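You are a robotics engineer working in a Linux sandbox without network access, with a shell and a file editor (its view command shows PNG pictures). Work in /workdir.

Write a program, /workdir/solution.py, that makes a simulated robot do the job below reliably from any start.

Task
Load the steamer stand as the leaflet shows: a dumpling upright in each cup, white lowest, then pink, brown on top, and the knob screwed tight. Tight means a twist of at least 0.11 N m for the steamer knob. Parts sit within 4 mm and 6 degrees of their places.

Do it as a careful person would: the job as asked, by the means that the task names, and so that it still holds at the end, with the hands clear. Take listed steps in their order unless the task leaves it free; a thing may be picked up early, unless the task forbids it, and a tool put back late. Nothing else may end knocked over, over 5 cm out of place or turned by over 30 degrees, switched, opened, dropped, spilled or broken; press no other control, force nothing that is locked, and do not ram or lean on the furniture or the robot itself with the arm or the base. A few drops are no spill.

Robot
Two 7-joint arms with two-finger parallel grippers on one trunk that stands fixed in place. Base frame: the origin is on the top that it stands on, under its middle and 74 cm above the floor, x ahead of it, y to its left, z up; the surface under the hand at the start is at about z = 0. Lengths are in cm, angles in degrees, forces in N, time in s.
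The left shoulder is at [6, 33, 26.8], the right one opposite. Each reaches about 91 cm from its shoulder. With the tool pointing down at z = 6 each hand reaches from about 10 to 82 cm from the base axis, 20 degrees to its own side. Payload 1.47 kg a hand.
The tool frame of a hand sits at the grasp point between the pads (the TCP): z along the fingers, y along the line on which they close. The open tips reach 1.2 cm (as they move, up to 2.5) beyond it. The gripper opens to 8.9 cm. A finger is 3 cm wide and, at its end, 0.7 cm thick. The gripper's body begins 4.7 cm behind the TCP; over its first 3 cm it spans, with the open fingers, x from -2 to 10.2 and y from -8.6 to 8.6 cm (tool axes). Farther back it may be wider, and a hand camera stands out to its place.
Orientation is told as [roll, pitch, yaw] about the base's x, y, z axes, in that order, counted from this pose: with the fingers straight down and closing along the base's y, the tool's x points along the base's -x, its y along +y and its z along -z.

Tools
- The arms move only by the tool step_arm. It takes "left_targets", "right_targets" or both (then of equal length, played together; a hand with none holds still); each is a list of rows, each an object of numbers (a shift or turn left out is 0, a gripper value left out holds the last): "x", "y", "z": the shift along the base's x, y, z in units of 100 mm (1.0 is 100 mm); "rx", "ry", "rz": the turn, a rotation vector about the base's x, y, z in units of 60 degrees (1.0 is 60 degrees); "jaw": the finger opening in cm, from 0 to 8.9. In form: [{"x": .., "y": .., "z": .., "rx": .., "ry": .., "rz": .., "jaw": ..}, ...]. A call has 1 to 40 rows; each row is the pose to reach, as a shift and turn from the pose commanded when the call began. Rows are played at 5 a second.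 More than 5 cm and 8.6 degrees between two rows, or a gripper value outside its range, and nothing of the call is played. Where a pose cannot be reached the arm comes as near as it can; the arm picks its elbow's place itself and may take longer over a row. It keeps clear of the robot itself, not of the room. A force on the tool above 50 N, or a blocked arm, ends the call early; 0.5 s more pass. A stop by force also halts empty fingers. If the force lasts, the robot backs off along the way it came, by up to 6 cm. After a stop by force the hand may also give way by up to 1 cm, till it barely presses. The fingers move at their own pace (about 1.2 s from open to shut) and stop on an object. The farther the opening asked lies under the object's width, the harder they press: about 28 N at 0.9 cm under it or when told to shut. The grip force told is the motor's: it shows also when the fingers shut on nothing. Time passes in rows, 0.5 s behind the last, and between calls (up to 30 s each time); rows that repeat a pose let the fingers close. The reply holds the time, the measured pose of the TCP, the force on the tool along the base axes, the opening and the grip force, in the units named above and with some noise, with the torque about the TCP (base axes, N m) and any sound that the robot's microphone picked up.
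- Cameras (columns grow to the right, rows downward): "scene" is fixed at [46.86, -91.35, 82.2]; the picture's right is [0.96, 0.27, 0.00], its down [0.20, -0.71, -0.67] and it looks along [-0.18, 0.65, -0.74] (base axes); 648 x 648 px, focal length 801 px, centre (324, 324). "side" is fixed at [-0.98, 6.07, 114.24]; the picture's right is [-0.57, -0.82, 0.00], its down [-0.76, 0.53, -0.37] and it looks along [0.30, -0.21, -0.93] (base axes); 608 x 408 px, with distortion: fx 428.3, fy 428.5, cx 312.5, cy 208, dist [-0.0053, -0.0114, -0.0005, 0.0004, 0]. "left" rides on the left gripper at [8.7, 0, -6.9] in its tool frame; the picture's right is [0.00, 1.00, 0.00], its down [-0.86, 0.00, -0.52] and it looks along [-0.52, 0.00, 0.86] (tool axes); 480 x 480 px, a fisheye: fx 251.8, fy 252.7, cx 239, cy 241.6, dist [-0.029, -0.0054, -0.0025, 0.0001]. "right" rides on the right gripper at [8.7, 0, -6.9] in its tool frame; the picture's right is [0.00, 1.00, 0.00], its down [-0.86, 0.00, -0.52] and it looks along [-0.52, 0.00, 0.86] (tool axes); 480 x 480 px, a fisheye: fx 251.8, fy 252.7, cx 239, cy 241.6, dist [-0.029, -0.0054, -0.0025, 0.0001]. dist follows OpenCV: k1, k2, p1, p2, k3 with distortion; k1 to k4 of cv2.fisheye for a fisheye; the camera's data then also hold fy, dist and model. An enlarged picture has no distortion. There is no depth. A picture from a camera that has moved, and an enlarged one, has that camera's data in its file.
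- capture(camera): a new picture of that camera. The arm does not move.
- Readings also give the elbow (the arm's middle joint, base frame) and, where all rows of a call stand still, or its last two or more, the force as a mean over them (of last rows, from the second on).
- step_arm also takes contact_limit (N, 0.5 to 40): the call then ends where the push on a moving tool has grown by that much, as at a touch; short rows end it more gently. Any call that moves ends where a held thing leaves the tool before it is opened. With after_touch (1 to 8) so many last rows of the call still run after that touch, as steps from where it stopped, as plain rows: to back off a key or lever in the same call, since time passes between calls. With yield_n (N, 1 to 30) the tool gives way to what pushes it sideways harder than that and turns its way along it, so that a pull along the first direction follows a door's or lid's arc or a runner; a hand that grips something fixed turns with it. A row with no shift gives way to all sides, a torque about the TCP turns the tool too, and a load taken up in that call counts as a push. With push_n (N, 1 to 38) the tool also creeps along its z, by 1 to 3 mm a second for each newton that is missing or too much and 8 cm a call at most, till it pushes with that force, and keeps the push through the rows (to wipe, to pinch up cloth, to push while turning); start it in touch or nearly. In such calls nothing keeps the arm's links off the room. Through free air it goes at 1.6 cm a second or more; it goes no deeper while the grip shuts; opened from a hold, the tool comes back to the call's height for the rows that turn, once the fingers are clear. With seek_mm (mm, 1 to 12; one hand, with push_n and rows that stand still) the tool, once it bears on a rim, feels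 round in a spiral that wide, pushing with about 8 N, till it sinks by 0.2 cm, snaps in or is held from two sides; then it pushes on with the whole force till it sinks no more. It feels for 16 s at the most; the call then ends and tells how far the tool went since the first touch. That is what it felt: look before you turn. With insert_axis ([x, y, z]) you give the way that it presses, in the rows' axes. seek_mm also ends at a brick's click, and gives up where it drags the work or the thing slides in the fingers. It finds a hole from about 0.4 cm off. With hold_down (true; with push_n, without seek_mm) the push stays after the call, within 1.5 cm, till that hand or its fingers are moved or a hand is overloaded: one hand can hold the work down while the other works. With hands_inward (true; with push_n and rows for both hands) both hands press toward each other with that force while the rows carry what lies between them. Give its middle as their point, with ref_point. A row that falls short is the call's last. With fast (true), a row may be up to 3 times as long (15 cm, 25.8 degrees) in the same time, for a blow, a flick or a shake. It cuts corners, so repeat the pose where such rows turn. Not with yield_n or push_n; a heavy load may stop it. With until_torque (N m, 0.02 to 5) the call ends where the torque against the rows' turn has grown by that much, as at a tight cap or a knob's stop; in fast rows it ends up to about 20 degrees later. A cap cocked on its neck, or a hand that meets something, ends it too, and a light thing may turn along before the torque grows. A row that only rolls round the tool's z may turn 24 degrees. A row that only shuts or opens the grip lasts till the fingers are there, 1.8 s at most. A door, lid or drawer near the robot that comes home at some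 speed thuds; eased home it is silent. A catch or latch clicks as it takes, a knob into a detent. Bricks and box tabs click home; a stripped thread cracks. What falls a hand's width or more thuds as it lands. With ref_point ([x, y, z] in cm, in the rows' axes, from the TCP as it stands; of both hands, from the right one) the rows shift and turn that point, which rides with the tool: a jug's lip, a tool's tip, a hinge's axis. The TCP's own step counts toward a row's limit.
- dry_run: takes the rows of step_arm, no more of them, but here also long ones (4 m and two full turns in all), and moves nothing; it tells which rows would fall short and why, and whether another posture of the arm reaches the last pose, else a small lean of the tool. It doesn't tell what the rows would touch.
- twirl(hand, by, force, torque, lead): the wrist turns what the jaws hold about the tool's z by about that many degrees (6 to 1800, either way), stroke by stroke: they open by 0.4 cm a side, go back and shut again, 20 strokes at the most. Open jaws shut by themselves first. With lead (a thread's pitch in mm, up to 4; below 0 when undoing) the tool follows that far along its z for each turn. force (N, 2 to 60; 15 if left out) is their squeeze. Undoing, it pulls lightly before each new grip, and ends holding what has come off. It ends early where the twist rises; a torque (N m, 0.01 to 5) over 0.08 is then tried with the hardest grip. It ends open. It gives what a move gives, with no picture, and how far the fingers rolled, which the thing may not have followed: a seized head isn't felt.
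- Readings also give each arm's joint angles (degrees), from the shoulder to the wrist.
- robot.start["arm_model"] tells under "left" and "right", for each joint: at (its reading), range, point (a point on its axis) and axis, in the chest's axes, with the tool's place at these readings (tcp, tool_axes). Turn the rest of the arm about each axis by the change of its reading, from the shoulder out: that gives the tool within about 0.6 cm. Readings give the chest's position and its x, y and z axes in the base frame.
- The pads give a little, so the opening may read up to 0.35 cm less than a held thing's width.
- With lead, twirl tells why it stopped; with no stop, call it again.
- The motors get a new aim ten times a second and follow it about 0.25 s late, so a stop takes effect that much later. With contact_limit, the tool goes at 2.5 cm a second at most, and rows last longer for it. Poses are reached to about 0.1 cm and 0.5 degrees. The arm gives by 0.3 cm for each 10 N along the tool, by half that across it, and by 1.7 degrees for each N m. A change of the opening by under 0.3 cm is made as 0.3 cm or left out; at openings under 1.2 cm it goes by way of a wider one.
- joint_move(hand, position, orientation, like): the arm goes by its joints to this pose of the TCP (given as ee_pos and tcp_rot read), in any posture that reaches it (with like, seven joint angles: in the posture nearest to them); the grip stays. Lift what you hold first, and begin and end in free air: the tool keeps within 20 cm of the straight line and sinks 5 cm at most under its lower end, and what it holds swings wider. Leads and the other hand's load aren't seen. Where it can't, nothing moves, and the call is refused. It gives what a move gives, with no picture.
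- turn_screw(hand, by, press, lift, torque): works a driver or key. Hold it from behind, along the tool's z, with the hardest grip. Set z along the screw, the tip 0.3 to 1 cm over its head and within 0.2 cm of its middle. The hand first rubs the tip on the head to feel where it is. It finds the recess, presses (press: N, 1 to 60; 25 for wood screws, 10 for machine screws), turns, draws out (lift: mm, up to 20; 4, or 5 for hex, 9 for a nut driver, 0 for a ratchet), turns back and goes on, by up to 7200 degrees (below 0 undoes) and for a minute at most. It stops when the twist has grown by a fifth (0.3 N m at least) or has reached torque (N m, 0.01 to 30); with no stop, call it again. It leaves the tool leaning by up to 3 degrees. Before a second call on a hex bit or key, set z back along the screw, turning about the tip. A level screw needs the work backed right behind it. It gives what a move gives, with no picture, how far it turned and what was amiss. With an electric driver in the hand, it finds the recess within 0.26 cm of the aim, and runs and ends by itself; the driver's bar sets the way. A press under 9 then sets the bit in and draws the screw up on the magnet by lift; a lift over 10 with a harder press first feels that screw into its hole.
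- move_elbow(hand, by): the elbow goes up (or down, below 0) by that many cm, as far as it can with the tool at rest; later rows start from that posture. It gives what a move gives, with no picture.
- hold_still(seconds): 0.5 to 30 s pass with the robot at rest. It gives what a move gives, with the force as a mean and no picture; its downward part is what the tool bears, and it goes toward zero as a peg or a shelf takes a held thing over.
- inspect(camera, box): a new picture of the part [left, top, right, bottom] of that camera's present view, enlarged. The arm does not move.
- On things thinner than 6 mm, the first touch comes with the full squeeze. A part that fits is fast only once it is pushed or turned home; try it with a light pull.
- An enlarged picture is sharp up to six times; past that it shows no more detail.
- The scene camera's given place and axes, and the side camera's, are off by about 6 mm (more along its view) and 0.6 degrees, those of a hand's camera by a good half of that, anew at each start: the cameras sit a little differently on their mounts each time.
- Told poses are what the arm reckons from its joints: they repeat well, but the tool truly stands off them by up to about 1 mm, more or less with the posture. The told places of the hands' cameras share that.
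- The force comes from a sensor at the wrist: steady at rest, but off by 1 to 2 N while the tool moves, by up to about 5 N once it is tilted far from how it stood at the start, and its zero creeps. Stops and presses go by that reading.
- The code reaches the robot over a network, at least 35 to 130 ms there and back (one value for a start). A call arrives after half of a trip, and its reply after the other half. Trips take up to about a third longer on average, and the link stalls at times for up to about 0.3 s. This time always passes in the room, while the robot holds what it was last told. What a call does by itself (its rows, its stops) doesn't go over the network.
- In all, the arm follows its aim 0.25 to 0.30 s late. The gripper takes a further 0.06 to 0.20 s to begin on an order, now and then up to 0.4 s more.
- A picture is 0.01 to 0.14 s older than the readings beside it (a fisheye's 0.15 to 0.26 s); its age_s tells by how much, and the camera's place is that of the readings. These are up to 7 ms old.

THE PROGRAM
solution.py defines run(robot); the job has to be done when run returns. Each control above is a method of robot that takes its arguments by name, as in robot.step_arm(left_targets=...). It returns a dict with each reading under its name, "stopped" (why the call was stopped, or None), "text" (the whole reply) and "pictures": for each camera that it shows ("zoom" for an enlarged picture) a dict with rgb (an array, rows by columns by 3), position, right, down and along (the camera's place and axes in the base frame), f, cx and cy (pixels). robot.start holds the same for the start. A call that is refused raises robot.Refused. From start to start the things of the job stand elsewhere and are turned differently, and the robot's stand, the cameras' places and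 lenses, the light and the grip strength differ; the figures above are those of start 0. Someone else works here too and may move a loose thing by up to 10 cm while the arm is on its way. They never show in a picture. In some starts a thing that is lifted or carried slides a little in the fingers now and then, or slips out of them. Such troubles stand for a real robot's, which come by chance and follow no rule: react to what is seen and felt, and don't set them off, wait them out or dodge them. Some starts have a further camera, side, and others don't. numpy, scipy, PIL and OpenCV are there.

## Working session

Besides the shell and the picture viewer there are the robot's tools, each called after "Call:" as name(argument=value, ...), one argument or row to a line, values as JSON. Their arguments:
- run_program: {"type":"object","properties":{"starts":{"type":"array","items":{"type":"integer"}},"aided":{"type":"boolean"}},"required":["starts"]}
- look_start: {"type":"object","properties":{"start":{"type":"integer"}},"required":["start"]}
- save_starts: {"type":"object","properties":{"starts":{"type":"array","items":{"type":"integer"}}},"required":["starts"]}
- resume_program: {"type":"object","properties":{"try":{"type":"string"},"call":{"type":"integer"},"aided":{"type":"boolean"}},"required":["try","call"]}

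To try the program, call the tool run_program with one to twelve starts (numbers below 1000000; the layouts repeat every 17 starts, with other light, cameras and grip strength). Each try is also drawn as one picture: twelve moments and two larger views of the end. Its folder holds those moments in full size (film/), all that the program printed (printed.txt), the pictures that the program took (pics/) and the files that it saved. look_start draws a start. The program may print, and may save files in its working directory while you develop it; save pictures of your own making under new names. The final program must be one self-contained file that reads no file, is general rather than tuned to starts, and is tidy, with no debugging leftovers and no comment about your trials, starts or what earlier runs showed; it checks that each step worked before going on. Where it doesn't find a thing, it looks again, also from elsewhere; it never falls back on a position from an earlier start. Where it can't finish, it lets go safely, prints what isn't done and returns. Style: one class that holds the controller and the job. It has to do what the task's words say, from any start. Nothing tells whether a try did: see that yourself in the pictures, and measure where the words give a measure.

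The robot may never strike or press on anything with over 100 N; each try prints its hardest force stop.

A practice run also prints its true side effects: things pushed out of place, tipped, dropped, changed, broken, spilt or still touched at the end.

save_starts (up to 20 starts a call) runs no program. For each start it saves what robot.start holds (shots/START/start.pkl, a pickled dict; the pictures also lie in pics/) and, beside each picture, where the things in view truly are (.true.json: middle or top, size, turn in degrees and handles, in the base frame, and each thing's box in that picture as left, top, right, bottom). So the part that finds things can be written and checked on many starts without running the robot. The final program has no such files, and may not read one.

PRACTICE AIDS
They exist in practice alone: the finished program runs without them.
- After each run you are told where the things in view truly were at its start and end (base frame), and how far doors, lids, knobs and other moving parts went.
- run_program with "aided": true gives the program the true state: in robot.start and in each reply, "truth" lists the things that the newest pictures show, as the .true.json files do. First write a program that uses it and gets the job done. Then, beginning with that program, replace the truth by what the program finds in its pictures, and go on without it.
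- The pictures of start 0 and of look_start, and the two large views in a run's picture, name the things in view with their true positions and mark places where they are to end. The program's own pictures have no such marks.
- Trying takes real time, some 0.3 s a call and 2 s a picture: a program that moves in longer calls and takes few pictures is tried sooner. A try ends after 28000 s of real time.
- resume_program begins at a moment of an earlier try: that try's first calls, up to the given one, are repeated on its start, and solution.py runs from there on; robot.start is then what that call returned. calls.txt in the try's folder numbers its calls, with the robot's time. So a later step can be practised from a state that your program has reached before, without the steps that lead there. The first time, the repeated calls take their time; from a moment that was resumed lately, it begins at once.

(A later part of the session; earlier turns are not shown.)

Call:
run_program(
  starts=[36,37,38,39,40,41,42,43,44,45],
  aided=true,
)

```text
start 36: the program ran to its end; ended at 910 s after 728 calls; force stops 0; side effects: none; picture: runs/039_start36/film.png
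truly, at the start (base frame, cm): steamer stand middle [19.5, -10.3, 8.1], turned -56.0 degrees; steamer plate middle [20.3, 11.7, 2.3], turned 172.0 degrees; white dumpling middle [47.3, -15.8, 1.6], turned -60.0 degrees; white dumpling middle [27.6, -37.1, 2.0], turned 50.0 degrees; white dumpling middle [38.1, -26.5, 1.6], turned -162.0 degrees; white dumpling middle [43.5, -48.1, 2.0], turned 128.0 degrees; steamer plate middle [46.2, 16.7, 2.3], turned -81.0 degrees; pink dumpling middle [46.0, -25.5, 1.6], turned -49.0 degrees; pink dumpling middle [33.1, -50.4, 2.0], turned 63.0 degrees; pink dumpling middle [15.5, -24.6, 1.6], turned -152.0 degrees; pink dumpling middle [34.9, -34.1, 2.0], turned 103.0 degrees; steamer plate middle [41.6, -1.7, 2.3], turned -17.0 degrees; brown dumpling middle [28.5, -24.1, 1.6], turned -161.0 degrees; brown dumpling middle [56.7, -56.2, 1.6], turned 116.0 degrees; brown dumpling middle [15.9, -50.4, 1.6], turned -128.0 degrees; brown dumpling middle [40.3, -55.0, 1.6], turned 25.0 degrees
truly, at the end (base frame, cm): steamer stand middle [19.5, -10.6, 8.1], turned -61.0 degrees; steamer plate middle [19.5, -10.6, 3.5], turned 175.0 degrees; white dumpling middle [14.8, -10.3, 3.1], turned -14.0 degrees; white dumpling middle [19.0, -15.2, 3.1], turned 22.0 degrees; white dumpling middle [19.9, -6.0, 3.1], turned 159.0 degrees; white dumpling middle [24.2, -11.1, 3.1], turned 118.0 degrees; steamer plate middle [19.6, -10.6, 12.7], turned -4.0 degrees; pink dumpling middle [15.0, -10.4, 7.7], turned -10.0 degrees; pink dumpling middle [19.3, -15.2, 7.7], turned -50.0 degrees; pink dumpling middle [24.4, -10.9, 7.7], turned -92.0 degrees; pink dumpling middle [19.8, -6.0, 7.7], turned -126.0 degrees; steamer plate middle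 [19.6, -10.6, 8.1], turned -93.0 degrees; brown dumpling middle [19.9, -5.8, 12.3], turned -144.0 degrees; brown dumpling middle [24.2, -10.8, 12.3], turned 68.0 degrees; brown dumpling middle [14.9, -10.5, 12.3], turned -43.0 degrees; brown dumpling middle [19.3, -15.5, 12.3], turned 13.0 degrees
Setback: the white is not where it was.
The steamer stand is loaded and its knob is tight.

start 37: the program ran to its end; ended at 952 s after 709 calls; force stops 0; side effects: none; picture: runs/039_start37/film.png
truly, at the start (base frame, cm): steamer stand middle [17.6, -17.1, 8.1], turned -37.0 degrees; steamer plate middle [21.3, 7.2, 2.3], turned 93.0 degrees; white dumpling middle [25.7, -31.4, 1.6], turned 140.0 degrees; white dumpling middle [46.3, -29.9, 1.6], turned -114.0 degrees; white dumpling middle [32.7, -59.0, 2.0], turned -65.0 degrees; white dumpling middle [15.5, -33.3, 1.6], turned 136.0 degrees; steamer plate middle [45.8, 6.9, 2.3], turned -99.0 degrees; pink dumpling middle [57.1, -56.7, 1.6], turned -52.0 degrees; pink dumpling middle [16.3, -42.7, 1.6], turned 58.0 degrees; pink dumpling middle [36.9, -65.4, 1.6], turned -114.0 degrees; pink dumpling middle [32.2, -35.4, 1.6], turned 41.0 degrees; steamer plate middle [42.8, -13.1, 2.3], turned -55.0 degrees; brown dumpling middle [13.5, -50.4, 1.6], turned 64.0 degrees; brown dumpling middle [41.1, -58.1, 2.0], turned 38.0 degrees; brown dumpling middle [39.7, -31.2, 1.6], turned 25.0 degrees; brown dumpling middle [17.9, -60.8, 1.6], turned 160.0 degrees
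truly, at the end (base frame, cm): steamer stand middle [17.4, -17.2, 8.1], turned -45.0 degrees; steamer plate middle [17.5, -17.2, 3.5], turned 97.0 degrees; white dumpling middle [16.8, -12.6, 3.1], turned -166.0 degrees; white dumpling middle [12.8, -17.8, 3.1], turned -44.0 degrees; white dumpling middle [18.0, -21.9, 3.1], turned -148.0 degrees; white dumpling middle [22.1, -16.6, 3.1], turned 163.0 degrees; steamer plate middle [17.5, -17.3, 12.7], turned 7.0 degrees; pink dumpling middle [18.0, -21.9, 7.7], turned -161.0 degrees; pink dumpling middle [12.7, -17.7, 7.7], turned -78.0 degrees; pink dumpling middle [22.3, -16.7, 7.7], turned 102.0 degrees; steamer plate middle [17.5, -17.2, 8.1], turned -84.0 degrees; brown dumpling middle [18.1, -21.9, 12.3], turned 138.0 degrees; brown dumpling middle [17.0, -12.6, 12.3], turned 20.0 degrees; brown dumpling middle [12.8, -17.8, 12.3], turned 52.0 degrees; brown dumpling middle [22.3, -16.7, 12.3], turned -165.0 degrees; steamer knob middle [17.4, -17.2, 16.3], turned -67.0 degrees
The steamer stand is loaded and its knob is tight.

start 38: the program ran to its end; ended at 889 s after 713 calls; force stops 0; side effects: none; picture: runs/039_start38/film.png
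truly, at the start (base frame, cm): steamer stand middle [14.7, -15.1, 8.1], turned 65.0 degrees; steamer plate middle [16.9, 4.0, 2.3], turned -7.0 degrees; white dumpling middle [16.8, -37.4, 1.6], turned 137.0 degrees; white dumpling middle [8.0, -63.5, 1.6], turned 72.0 degrees; white dumpling middle [52.5, -58.1, 1.6], turned -82.0 degrees; white dumpling middle [32.6, -27.0, 1.6], turned 12.0 degrees; steamer plate middle [52.1, 8.3, 2.3], turned -89.0 degrees; pink dumpling middle [54.0, -65.5, 1.6], turned -81.0 degrees; pink dumpling middle [23.4, -27.8, 1.6], turned -59.0 degrees; pink dumpling middle [39.5, -31.4, 1.6], turned -73.0 degrees; pink dumpling middle [28.2, -20.0, 1.6], turned 9.0 degrees; steamer plate middle [43.7, -12.2, 2.3], turned -55.0 degrees; brown dumpling middle [58.6, -54.5, 1.6], turned 94.0 degrees; brown dumpling middle [41.4, -49.6, 2.0], turned -160.0 degrees; brown dumpling middle [30.9, -65.6, 1.6], turned 34.0 degrees; brown dumpling middle [39.5, -56.8, 2.0], turned 86.0 degrees
truly, at the end (base frame, cm): steamer stand middle [14.7, -14.5, 8.1], turned 58.0 degrees; steamer plate middle [14.7, -14.5, 3.5], turned 22.0 degrees; white dumpling middle [10.3, -16.3, 3.1], turned -48.0 degrees; white dumpling middle [16.3, -18.9, 3.1], turned -89.0 degrees; white dumpling middle [19.1, -12.7, 3.1], turned 129.0 degrees; white dumpling middle [12.8, -10.1, 3.1], turned 18.0 degrees; steamer plate middle [14.7, -14.5, 12.7], turned 22.0 degrees; pink dumpling middle [16.3, -18.8, 7.7], turned -147.0 degrees; pink dumpling middle [12.9, -10.1, 7.7], turned -19.0 degrees; pink dumpling middle [10.3, -16.2, 7.7], turned 62.0 degrees; pink dumpling middle [19.1, -12.9, 7.7], turned 40.0 degrees; steamer plate middle [14.7, -14.5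, 8.1], turned -69.0 degrees; brown dumpling middle [19.0, -12.6, 12.3], turned -167.0 degrees; brown dumpling middle [12.9, -10.0, 12.3], turned -62.0 degrees; brown dumpling middle [16.3, -18.8, 12.3], turned 0.0 degrees; brown dumpling middle [10.2, -16.2, 12.3], turned -154.0 degrees
The steamer stand is loaded and its knob is tight.

start 39: the program ran to its end; ended at 1162 s after 856 calls; force stops 0; side effects: none; picture: runs/039_start39/film.png
truly, at the start (base frame, cm): steamer stand middle [14.3, -14.3, 8.1], turned -95.0 degrees; steamer plate middle [21.0, 10.1, 2.3], turned -69.0 degrees; white dumpling middle [16.6, -44.6, 1.6], turned -122.0 degrees; white dumpling middle [46.5, -26.8, 1.6], turned 49.0 degrees; white dumpling middle [37.9, -22.1, 1.6], turned -176.0 degrees; white dumpling middle [38.2, -43.0, 2.0], turned 131.0 degrees; steamer plate middle [45.8, 15.7, 2.3], turned -79.0 degrees; pink dumpling middle [38.4, -56.8, 1.6], turned -126.0 degrees; pink dumpling middle [19.7, -26.7, 1.6], turned -91.0 degrees; pink dumpling middle [39.7, -36.5, 2.0], turned -14.0 degrees; pink dumpling middle [29.7, -19.5, 1.6], turned 129.0 degrees; steamer plate middle [44.1, -3.7, 2.3], turned -43.0 degrees; brown dumpling middle [30.8, -37.0, 2.0], turned -135.0 degrees; brown dumpling middle [29.8, -56.0, 1.6], turned -161.0 degrees; brown dumpling middle [27.7, -25.5, 1.6], turned -93.0 degrees; brown dumpling middle [55.2, -43.0, 1.6], turned 42.0 degrees
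truly, at the end (base frame, cm): steamer stand middle [14.2, -13.7, 8.1], turned -108.0 degrees; steamer plate middle [14.2, -13.7, 3.5], turned -73.0 degrees; white dumpling middle [12.9, -9.3, 3.1], turned -25.0 degrees; white dumpling middle [9.6, -15.1, 3.1], turned 122.0 degrees; white dumpling middle [18.8, -12.4, 3.1], turned -123.0 degrees; white dumpling middle [15.5, -18.3, 3.1], turned 124.0 degrees; steamer plate middle [14.2, -13.8, 12.7], turned 12.0 degrees; pink dumpling middle [16.1, -18.1, 7.7], turned 161.0 degrees; pink dumpling middle [18.4, -12.0, 7.7], turned -27.0 degrees; pink dumpling middle [9.9, -15.5, 7.7], turned 29.0 degrees; pink dumpling middle [12.5, -9.4, 7.7], turned 86.0 degrees; steamer plate middle [14.2, -13.8, 8.1], turned -67.0 degrees; brown dumpling middle [9.6, -14.6, 12.3], turned -121.0 degrees; brown dumpling middle [15.1, -18.4, 12.3], turned 145.0 degrees; brown dumpling middle [13.1, -9.3, 12.3], turned -63.0 degrees; brown dumpling middle [18.7, -12.8, 12.3], turned 129.0 degrees
Setback: the right arm was stopped: stopped (right hand): the held thing left the tool; the commanded pose is 
Setback: a white dumpling does not stand in its cup.
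The steamer stand is loaded and its knob is tight.

start 40: the program ran to its end; ended at 898 s after 699 calls; force stops 0; side effects: none; picture: runs/039_start40/film.png
truly, at the start (base frame, cm): steamer stand middle [21.1, -15.1, 8.1], turned -140.0 degrees; steamer plate middle [22.9, 15.3, 2.3], turned -76.0 degrees; white dumpling middle [12.1, -41.9, 1.6], turned 85.0 degrees; white dumpling middle [48.8, -30.0, 1.6], turned 132.0 degrees; white dumpling middle [37.0, -20.1, 1.6], turned 162.0 degrees; white dumpling middle [32.6, -38.7, 2.0], turned -119.0 degrees; steamer plate middle [50.3, 16.6, 2.3], turned -83.0 degrees; pink dumpling middle [38.9, -38.8, 2.0], turned -173.0 degrees; pink dumpling middle [25.0, -41.1, 2.0], turned -166.0 degrees; pink dumpling middle [40.5, -27.5, 1.6], turned -32.0 degrees; pink dumpling middle [55.5, -52.8, 1.6], turned 128.0 degrees; steamer plate middle [42.1, -4.4, 2.3], turned 6.0 degrees; brown dumpling middle [8.1, -16.6, 1.6], turned 77.0 degrees; brown dumpling middle [39.9, -56.2, 1.6], turned -173.0 degrees; brown dumpling middle [61.8, -46.2, 1.6], turned 85.0 degrees; brown dumpling middle [44.6, -50.9, 2.0], turned 163.0 degrees
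truly, at the end (base frame, cm): steamer stand middle [21.4, -14.8, 8.1], turned -144.0 degrees; steamer plate middle [21.4, -14.8, 8.1], turned -94.0 degrees; white dumpling middle [16.7, -14.4, 3.1], turned -121.0 degrees; white dumpling middle [21.1, -19.4, 3.1], turned -143.0 degrees; white dumpling middle [26.1, -15.1, 3.1], turned 173.0 degrees; white dumpling middle [21.8, -10.1, 3.1], turned -110.0 degrees; steamer plate middle [21.4, -14.9, 12.7], turned -5.0 degrees; pink dumpling middle [16.7, -14.4, 7.7], turned -68.0 degrees; pink dumpling middle [21.8, -10.1, 7.7], turned -104.0 degrees; pink dumpling middle [26.1, -15.1, 7.7], turned 45.0 degrees; pink dumpling middle [21.2, -19.5, 7.7], turned 70.0 degrees; steamer plate middle [21.4, -14.8, 3.5], turned -4.0 degrees; brown dumpling middle [21.7, -10.1, 12.3], turned -6.0 degrees; brown dumpling middle [20.9, -19.4, 12.3], turned 160.0 degrees; brown dumpling middle [26.1, -15.3, 12.3], turned 46.0 degrees; brown dumpling middle [16.7, -14.5, 12.3], turned 127.0 degrees
Setback: the hand fell short of its aim.
The steamer stand is loaded and its knob is tight.

start 41: the program ran to its end; ended at 967 s after 772 calls; force stops 0; side effects: none; picture: runs/039_start41/film.png
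truly, at the start (base frame, cm): steamer stand middle [21.6, -29.6, 8.1], turned 129.0 degrees; steamer plate middle [22.0, -8.8, 2.3], turned -7.0 degrees; white dumpling middle [7.1, -50.1, 1.6], turned -145.0 degrees; white dumpling middle [48.4, -65.9, 2.0], turned 61.0 degrees; white dumpling middle [35.0, -38.3, 1.6], turned -150.0 degrees; white dumpling middle [39.0, -75.4, 1.6], turned -54.0 degrees; steamer plate middle [49.5, -2.8, 2.3], turned -81.0 degrees; pink dumpling middle [34.8, -44.9, 1.6], turned 67.0 degrees; pink dumpling middle [52.5, -60.0, 1.6], turned -69.0 degrees; pink dumpling middle [46.8, -38.9, 1.6], turned -89.0 degrees; pink dumpling middle [13.8, -63.4, 1.6], turned 35.0 degrees; steamer plate middle [44.7, -22.9, 2.3], turned -54.0 degrees; brown dumpling middle [11.7, -72.1, 1.6], turned -121.0 degrees; brown dumpling middle [48.2, -54.2, 2.0], turned 23.0 degrees; brown dumpling middle [43.0, -53.8, 2.0], turned -99.0 degrees; brown dumpling middle [56.2, -67.5, 1.6], turned -9.0 degrees
truly, at the end (base frame, cm): steamer stand middle [28.2, -27.1, 8.1], turned 121.0 degrees; steamer plate middle [28.2, -27.2, 8.1], turned -38.0 degrees; white dumpling middle [30.9, -23.5, 3.1], turned -43.0 degrees; white dumpling middle [24.4, -24.4, 3.1], turned 32.0 degrees; white dumpling middle [31.9, -29.9, 3.1], turned -105.0 degrees; white dumpling middle [25.3, -30.8, 3.1], turned 168.0 degrees; steamer plate middle [28.2, -27.1, 12.7], turned -38.0 degrees; pink dumpling middle [31.8, -30.1, 7.7], turned 119.0 degrees; pink dumpling middle [25.3, -30.8, 7.7], turned 59.0 degrees; pink dumpling middle [31.0, -23.5, 7.7], turned -24.0 degrees; pink dumpling middle [24.5, -24.2, 7.7], turned -174.0 degrees; steamer plate middle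 [28.1, -27.2, 3.5], turned -128.0 degrees; brown dumpling middle [25.4, -30.8, 12.3], turned 44.0 degrees; brown dumpling middle [24.5, -24.3, 12.3], turned 110.0 degrees; brown dumpling middle [31.1, -23.5, 12.3], turned -96.0 degrees; brown dumpling middle [32.0, -30.0, 12.3], turned 97.0 degrees
Setback: the stand is not where it was.
Setback: a white dumpling does not stand in its cup.
The steamer stand is loaded and its knob is tight.

start 42: the program ran to its end; ended at 867 s after 697 calls; force stops 0; side effects: none; picture: runs/039_start42/film.png
truly, at the start (base frame, cm): steamer stand middle [29.1, -31.2, 8.1], turned -89.0 degrees; steamer plate middle [15.4, -12.7, 2.3], turned 179.0 degrees; white dumpling middle [27.6, -43.8, 1.6], turned -121.0 degrees; white dumpling middle [42.3, -37.3, 1.6], turned -171.0 degrees; white dumpling middle [48.1, -61.5, 2.0], turned 103.0 degrees; white dumpling middle [9.8, -60.6, 1.6], turned 60.0 degrees; steamer plate middle [48.8, -3.2, 2.3], turned -77.0 degrees; pink dumpling middle [48.6, -55.3, 2.0], turned 98.0 degrees; pink dumpling middle [27.4, -76.7, 1.6], turned 108.0 degrees; pink dumpling middle [19.1, -46.1, 1.6], turned 6.0 degrees; pink dumpling middle [7.7, -50.3, 1.6], turned -73.0 degrees; steamer plate middle [45.5, -22.2, 2.3], turned -50.0 degrees; brown dumpling middle [28.7, -62.4, 2.0], turned 165.0 degrees; brown dumpling middle [56.0, -62.0, 1.6], turned 57.0 degrees; brown dumpling middle [34.6, -59.0, 2.0], turned -22.0 degrees; brown dumpling middle [48.6, -37.5, 1.6], turned -111.0 degrees
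truly, at the end (base frame, cm): steamer stand middle [29.3, -31.2, 8.1], turned -93.0 degrees; steamer plate middle [29.3, -31.2, 8.1], turned 132.0 degrees; white dumpling middle [32.3, -34.8, 3.1], turned -102.0 degrees; white dumpling middle [32.6, -28.1, 3.1], turned -138.0 degrees; white dumpling middle [25.5, -34.2, 3.1], turned 53.0 degrees; white dumpling middle [26.1, -27.6, 3.1], turned -156.0 degrees; steamer plate middle [29.3, -31.2, 12.7], turned -49.0 degrees; pink dumpling middle [26.0, -27.8, 7.7], turned -134.0 degrees; pink dumpling middle [25.8, -34.3, 7.7], turned -35.0 degrees; pink dumpling middle [32.3, -34.7, 7.7], turned 42.0 degrees; steamer plate middle [29.2, -31.2, 3.5], turned -139.0 degrees; brown dumpling middle [25.7, -34.1, 12.3], turned 178.0 degrees; brown dumpling middle [32.3, -34.9, 12.3], turned 99.0 degrees; brown dumpling middle [26.3, -27.7, 12.3], turned -7.0 degrees; brown dumpling middle [32.6, -28.2, 12.3], turned -30.0 degrees; steamer knob middle [29.3, -31.2, 16.3], turned 169.0 degrees
The steamer stand is loaded and its knob is tight.

start 43: the program ran to its end; ended at 936 s after 719 calls; force stops 0; side effects: none; picture: runs/039_start43/film.png
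truly, at the start (base frame, cm): steamer stand middle [23.6, -27.2, 8.1], turned -63.0 degrees; steamer plate middle [17.3, -6.3, 2.3], turned 87.0 degrees; white dumpling middle [44.9, -60.9, 2.0], turned -32.0 degrees; white dumpling middle [40.7, -70.8, 2.0], turned -102.0 degrees; white dumpling middle [31.0, -46.3, 1.6], turned -5.0 degrees; white dumpling middle [42.1, -38.2, 1.6], turned -44.0 degrees; steamer plate middle [47.7, -3.5, 2.3], turned -70.0 degrees; pink dumpling middle [10.4, -42.1, 1.6], turned -33.0 degrees; pink dumpling middle [49.7, -41.6, 1.6], turned 153.0 degrees; pink dumpling middle [58.3, -63.7, 1.6], turned 179.0 degrees; pink dumpling middle [26.0, -70.2, 2.0], turned 139.0 degrees; steamer plate middle [45.5, -22.2, 2.3], turned -50.0 degrees; brown dumpling middle [31.6, -40.7, 1.6], turned 179.0 degrees; brown dumpling middle [32.5, -58.9, 2.0], turned 115.0 degrees; brown dumpling middle [38.4, -62.1, 2.0], turned 128.0 degrees; brown dumpling middle [34.2, -75.9, 1.6], turned 163.0 degrees
truly, at the end (base frame, cm): steamer stand middle [23.8, -27.0, 8.1], turned -67.0 degrees; steamer plate middle [23.8, -27.0, 3.5], turned 70.0 degrees; white dumpling middle [22.2, -31.3, 3.1], turned -60.0 degrees; white dumpling middle [28.0, -28.4, 3.1], turned 179.0 degrees; white dumpling middle [25.4, -22.6, 3.1], turned 107.0 degrees; white dumpling middle [19.4, -25.5, 3.1], turned 49.0 degrees; steamer plate middle [23.7, -27.0, 12.7], turned 161.0 degrees; pink dumpling middle [28.4, -28.5, 7.7], turned 12.0 degrees; pink dumpling middle [25.3, -22.5, 7.7], turned -83.0 degrees; pink dumpling middle [22.2, -31.5, 7.7], turned -92.0 degrees; pink dumpling middle [19.3, -25.4, 7.7], turned 58.0 degrees; steamer plate middle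 [23.7, -27.0, 8.1], turned -109.0 degrees; brown dumpling middle [22.3, -31.4, 12.3], turned -122.0 degrees; brown dumpling middle [28.2, -28.4, 12.3], turned 142.0 degrees; brown dumpling middle [25.3, -22.6, 12.3], turned 180.0 degrees; brown dumpling middle [19.3, -25.5, 12.3], turned 102.0 degrees
Setback: the plate is not where it was.
Setback: the hand fell short of its aim.
The steamer stand is loaded and its knob is tight.

start 44: the program ran to its end; ended at 878 s after 703 calls; force stops 0; side effects: none; picture: runs/039_start44/film.png
truly, at the start (base frame, cm): steamer stand middle [26.4, -17.4, 8.1], turned -91.0 degrees; steamer plate middle [24.1, 2.2, 2.3], turned 2.0 degrees; white dumpling middle [24.7, -31.7, 1.6], turned -5.0 degrees; white dumpling middle [41.9, -29.7, 1.6], turned 79.0 degrees; white dumpling middle [31.5, -34.8, 1.6], turned -2.0 degrees; white dumpling middle [20.4, -47.1, 1.6], turned 13.0 degrees; steamer plate middle [42.3, 11.3, 2.3], turned -92.0 degrees; pink dumpling middle [16.6, -34.6, 1.6], turned -127.0 degrees; pink dumpling middle [32.3, -28.2, 1.6], turned 56.0 degrees; pink dumpling middle [45.8, -39.1, 2.0], turned 33.0 degrees; pink dumpling middle [47.6, -22.5, 1.6], turned 29.0 degrees; steamer plate middle [45.5, -7.2, 2.3], turned -50.0 degrees; brown dumpling middle [30.1, -41.4, 2.0], turned -154.0 degrees; brown dumpling middle [39.6, -39.6, 2.0], turned -87.0 degrees; brown dumpling middle [14.3, -41.7, 1.6], turned -178.0 degrees; brown dumpling middle [62.6, -51.9, 1.6], turned 92.0 degrees
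truly, at the end (base frame, cm): steamer stand middle [26.0, -16.5, 8.1], turned -108.0 degrees; steamer plate middle [26.0, -16.5, 3.5], turned -32.0 degrees; white dumpling middle [30.1, -19.2, 3.1], turned -47.0 degrees; white dumpling middle [22.0, -14.1, 3.1], turned 162.0 degrees; white dumpling middle [28.6, -12.6, 3.1], turned 69.0 degrees; white dumpling middle [23.6, -20.6, 3.1], turned -36.0 degrees; steamer plate middle [26.1, -16.5, 12.7], turned 59.0 degrees; pink dumpling middle [22.1, -13.9, 7.7], turned -35.0 degrees; pink dumpling middle [28.5, -12.4, 7.7], turned 122.0 degrees; pink dumpling middle [30.2, -19.0, 7.7], turned 133.0 degrees; pink dumpling middle [23.6, -20.4, 7.7], turned -72.0 degrees; steamer plate middle [26.1, -16.5, 8.1], turned -32.0 degrees; brown dumpling middle [23.6, -20.4, 12.3], turned -98.0 degrees; brown dumpling middle [30.1, -19.0, 12.3], turned -77.0 degrees; brown dumpling middle [28.4, -12.6, 12.3], turned -130.0 degrees; brown dumpling middle [22.1, -14.2, 12.3], turned -140.0 degrees
The steamer stand is loaded and its knob is tight.

start 45: the program ran to its end; ended at 874 s after 675 calls; force stops 0; side effects: none; picture: runs/039_start45/film.png
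truly, at the start (base frame, cm): steamer stand middle [23.5, -29.2, 8.1], turned -177.0 degrees; steamer plate middle [19.5, -1.2, 2.3], turned 95.0 degrees; white dumpling middle [29.6, -49.0, 2.0], turned -71.0 degrees; white dumpling middle [21.4, -17.7, 1.6], turned -131.0 degrees; white dumpling middle [43.4, -50.8, 2.0], turned -95.0 degrees; white dumpling middle [41.3, -41.8, 1.6], turned -34.0 degrees; steamer plate middle [50.0, 0.9, 2.3], turned -79.0 degrees; pink dumpling middle [29.6, -55.0, 2.0], turned 32.0 degrees; pink dumpling middle [35.4, -32.9, 1.6], turned 96.0 degrees; pink dumpling middle [49.2, -41.9, 1.6], turned 12.0 degrees; pink dumpling middle [10.9, -41.5, 1.6], turned -134.0 degrees; steamer plate middle [42.8, -18.4, 2.3], turned -45.0 degrees; brown dumpling middle [55.1, -57.4, 1.6], turned 76.0 degrees; brown dumpling middle [54.0, -68.7, 1.6], turned -115.0 degrees; brown dumpling middle [7.5, -52.0, 1.6], turned 157.0 degrees; brown dumpling middle [16.9, -59.2, 1.6], turned -141.0 degrees
truly, at the end (base frame, cm): steamer stand middle [23.4, -29.4, 8.1], turned 179.0 degrees; steamer plate middle [23.4, -29.3, 8.1], turned 57.0 degrees; white dumpling middle [20.9, -33.1, 3.1], turned -13.0 degrees; white dumpling middle [19.4, -26.8, 3.1], turned -149.0 degrees; white dumpling middle [25.9, -25.4, 3.1], turned 17.0 degrees; white dumpling middle [27.4, -31.7, 3.1], turned -13.0 degrees; steamer plate middle [23.4, -29.3, 12.7], turned -33.0 degrees; pink dumpling middle [19.4, -26.8, 7.7], turned 135.0 degrees; pink dumpling middle [27.3, -31.7, 7.7], turned 85.0 degrees; pink dumpling middle [20.9, -33.2, 7.7], turned 26.0 degrees; steamer plate middle [23.4, -29.3, 3.5], turned 57.0 degrees; brown dumpling middle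 [20.8, -33.2, 12.3], turned -171.0 degrees; brown dumpling middle [27.2, -31.8, 12.3], turned 177.0 degrees; brown dumpling middle [26.0, -25.2, 12.3], turned -116.0 degrees; brown dumpling middle [19.4, -26.8, 12.3], turned -57.0 degrees; steamer knob middle [23.4, -29.4, 16.3], turned 149.0 degrees
The steamer stand is loaded and its knob is tight.
```

```bash
cd /workdir; ls; ls runs | tail -15; wc -l src/*; cat dev/build.sh
```

```text
dev
pics
runs
shots
solution.py
src
src_old
start0
037_start39
037_start40
037_start41
038_start34
038_start35
039_start36
039_start37
039_start38
039_start39
039_start40
039_start41
039_start42
039_start43
039_start44
039_start45
  209 src/10_head.py
  193 src/20_vision.py
   24 src/30_class.py
  107 src/40_kin.py
  195 src/50_plan.py
   96 src/60_move.py
  203 src/70_look.py
  143 src/80_map.py
  184 src/85_hand.py
  390 src/90_job.py
 1744 total
#!/bin/bash
# usage: build.sh [dev scripts...]
cd /workdir; cat src/*.py "$@" > solution.py; python -m pyflakes solution.py 2>/dev/null; python -c "import ast;ast.parse(open('solution.py').read())"
```

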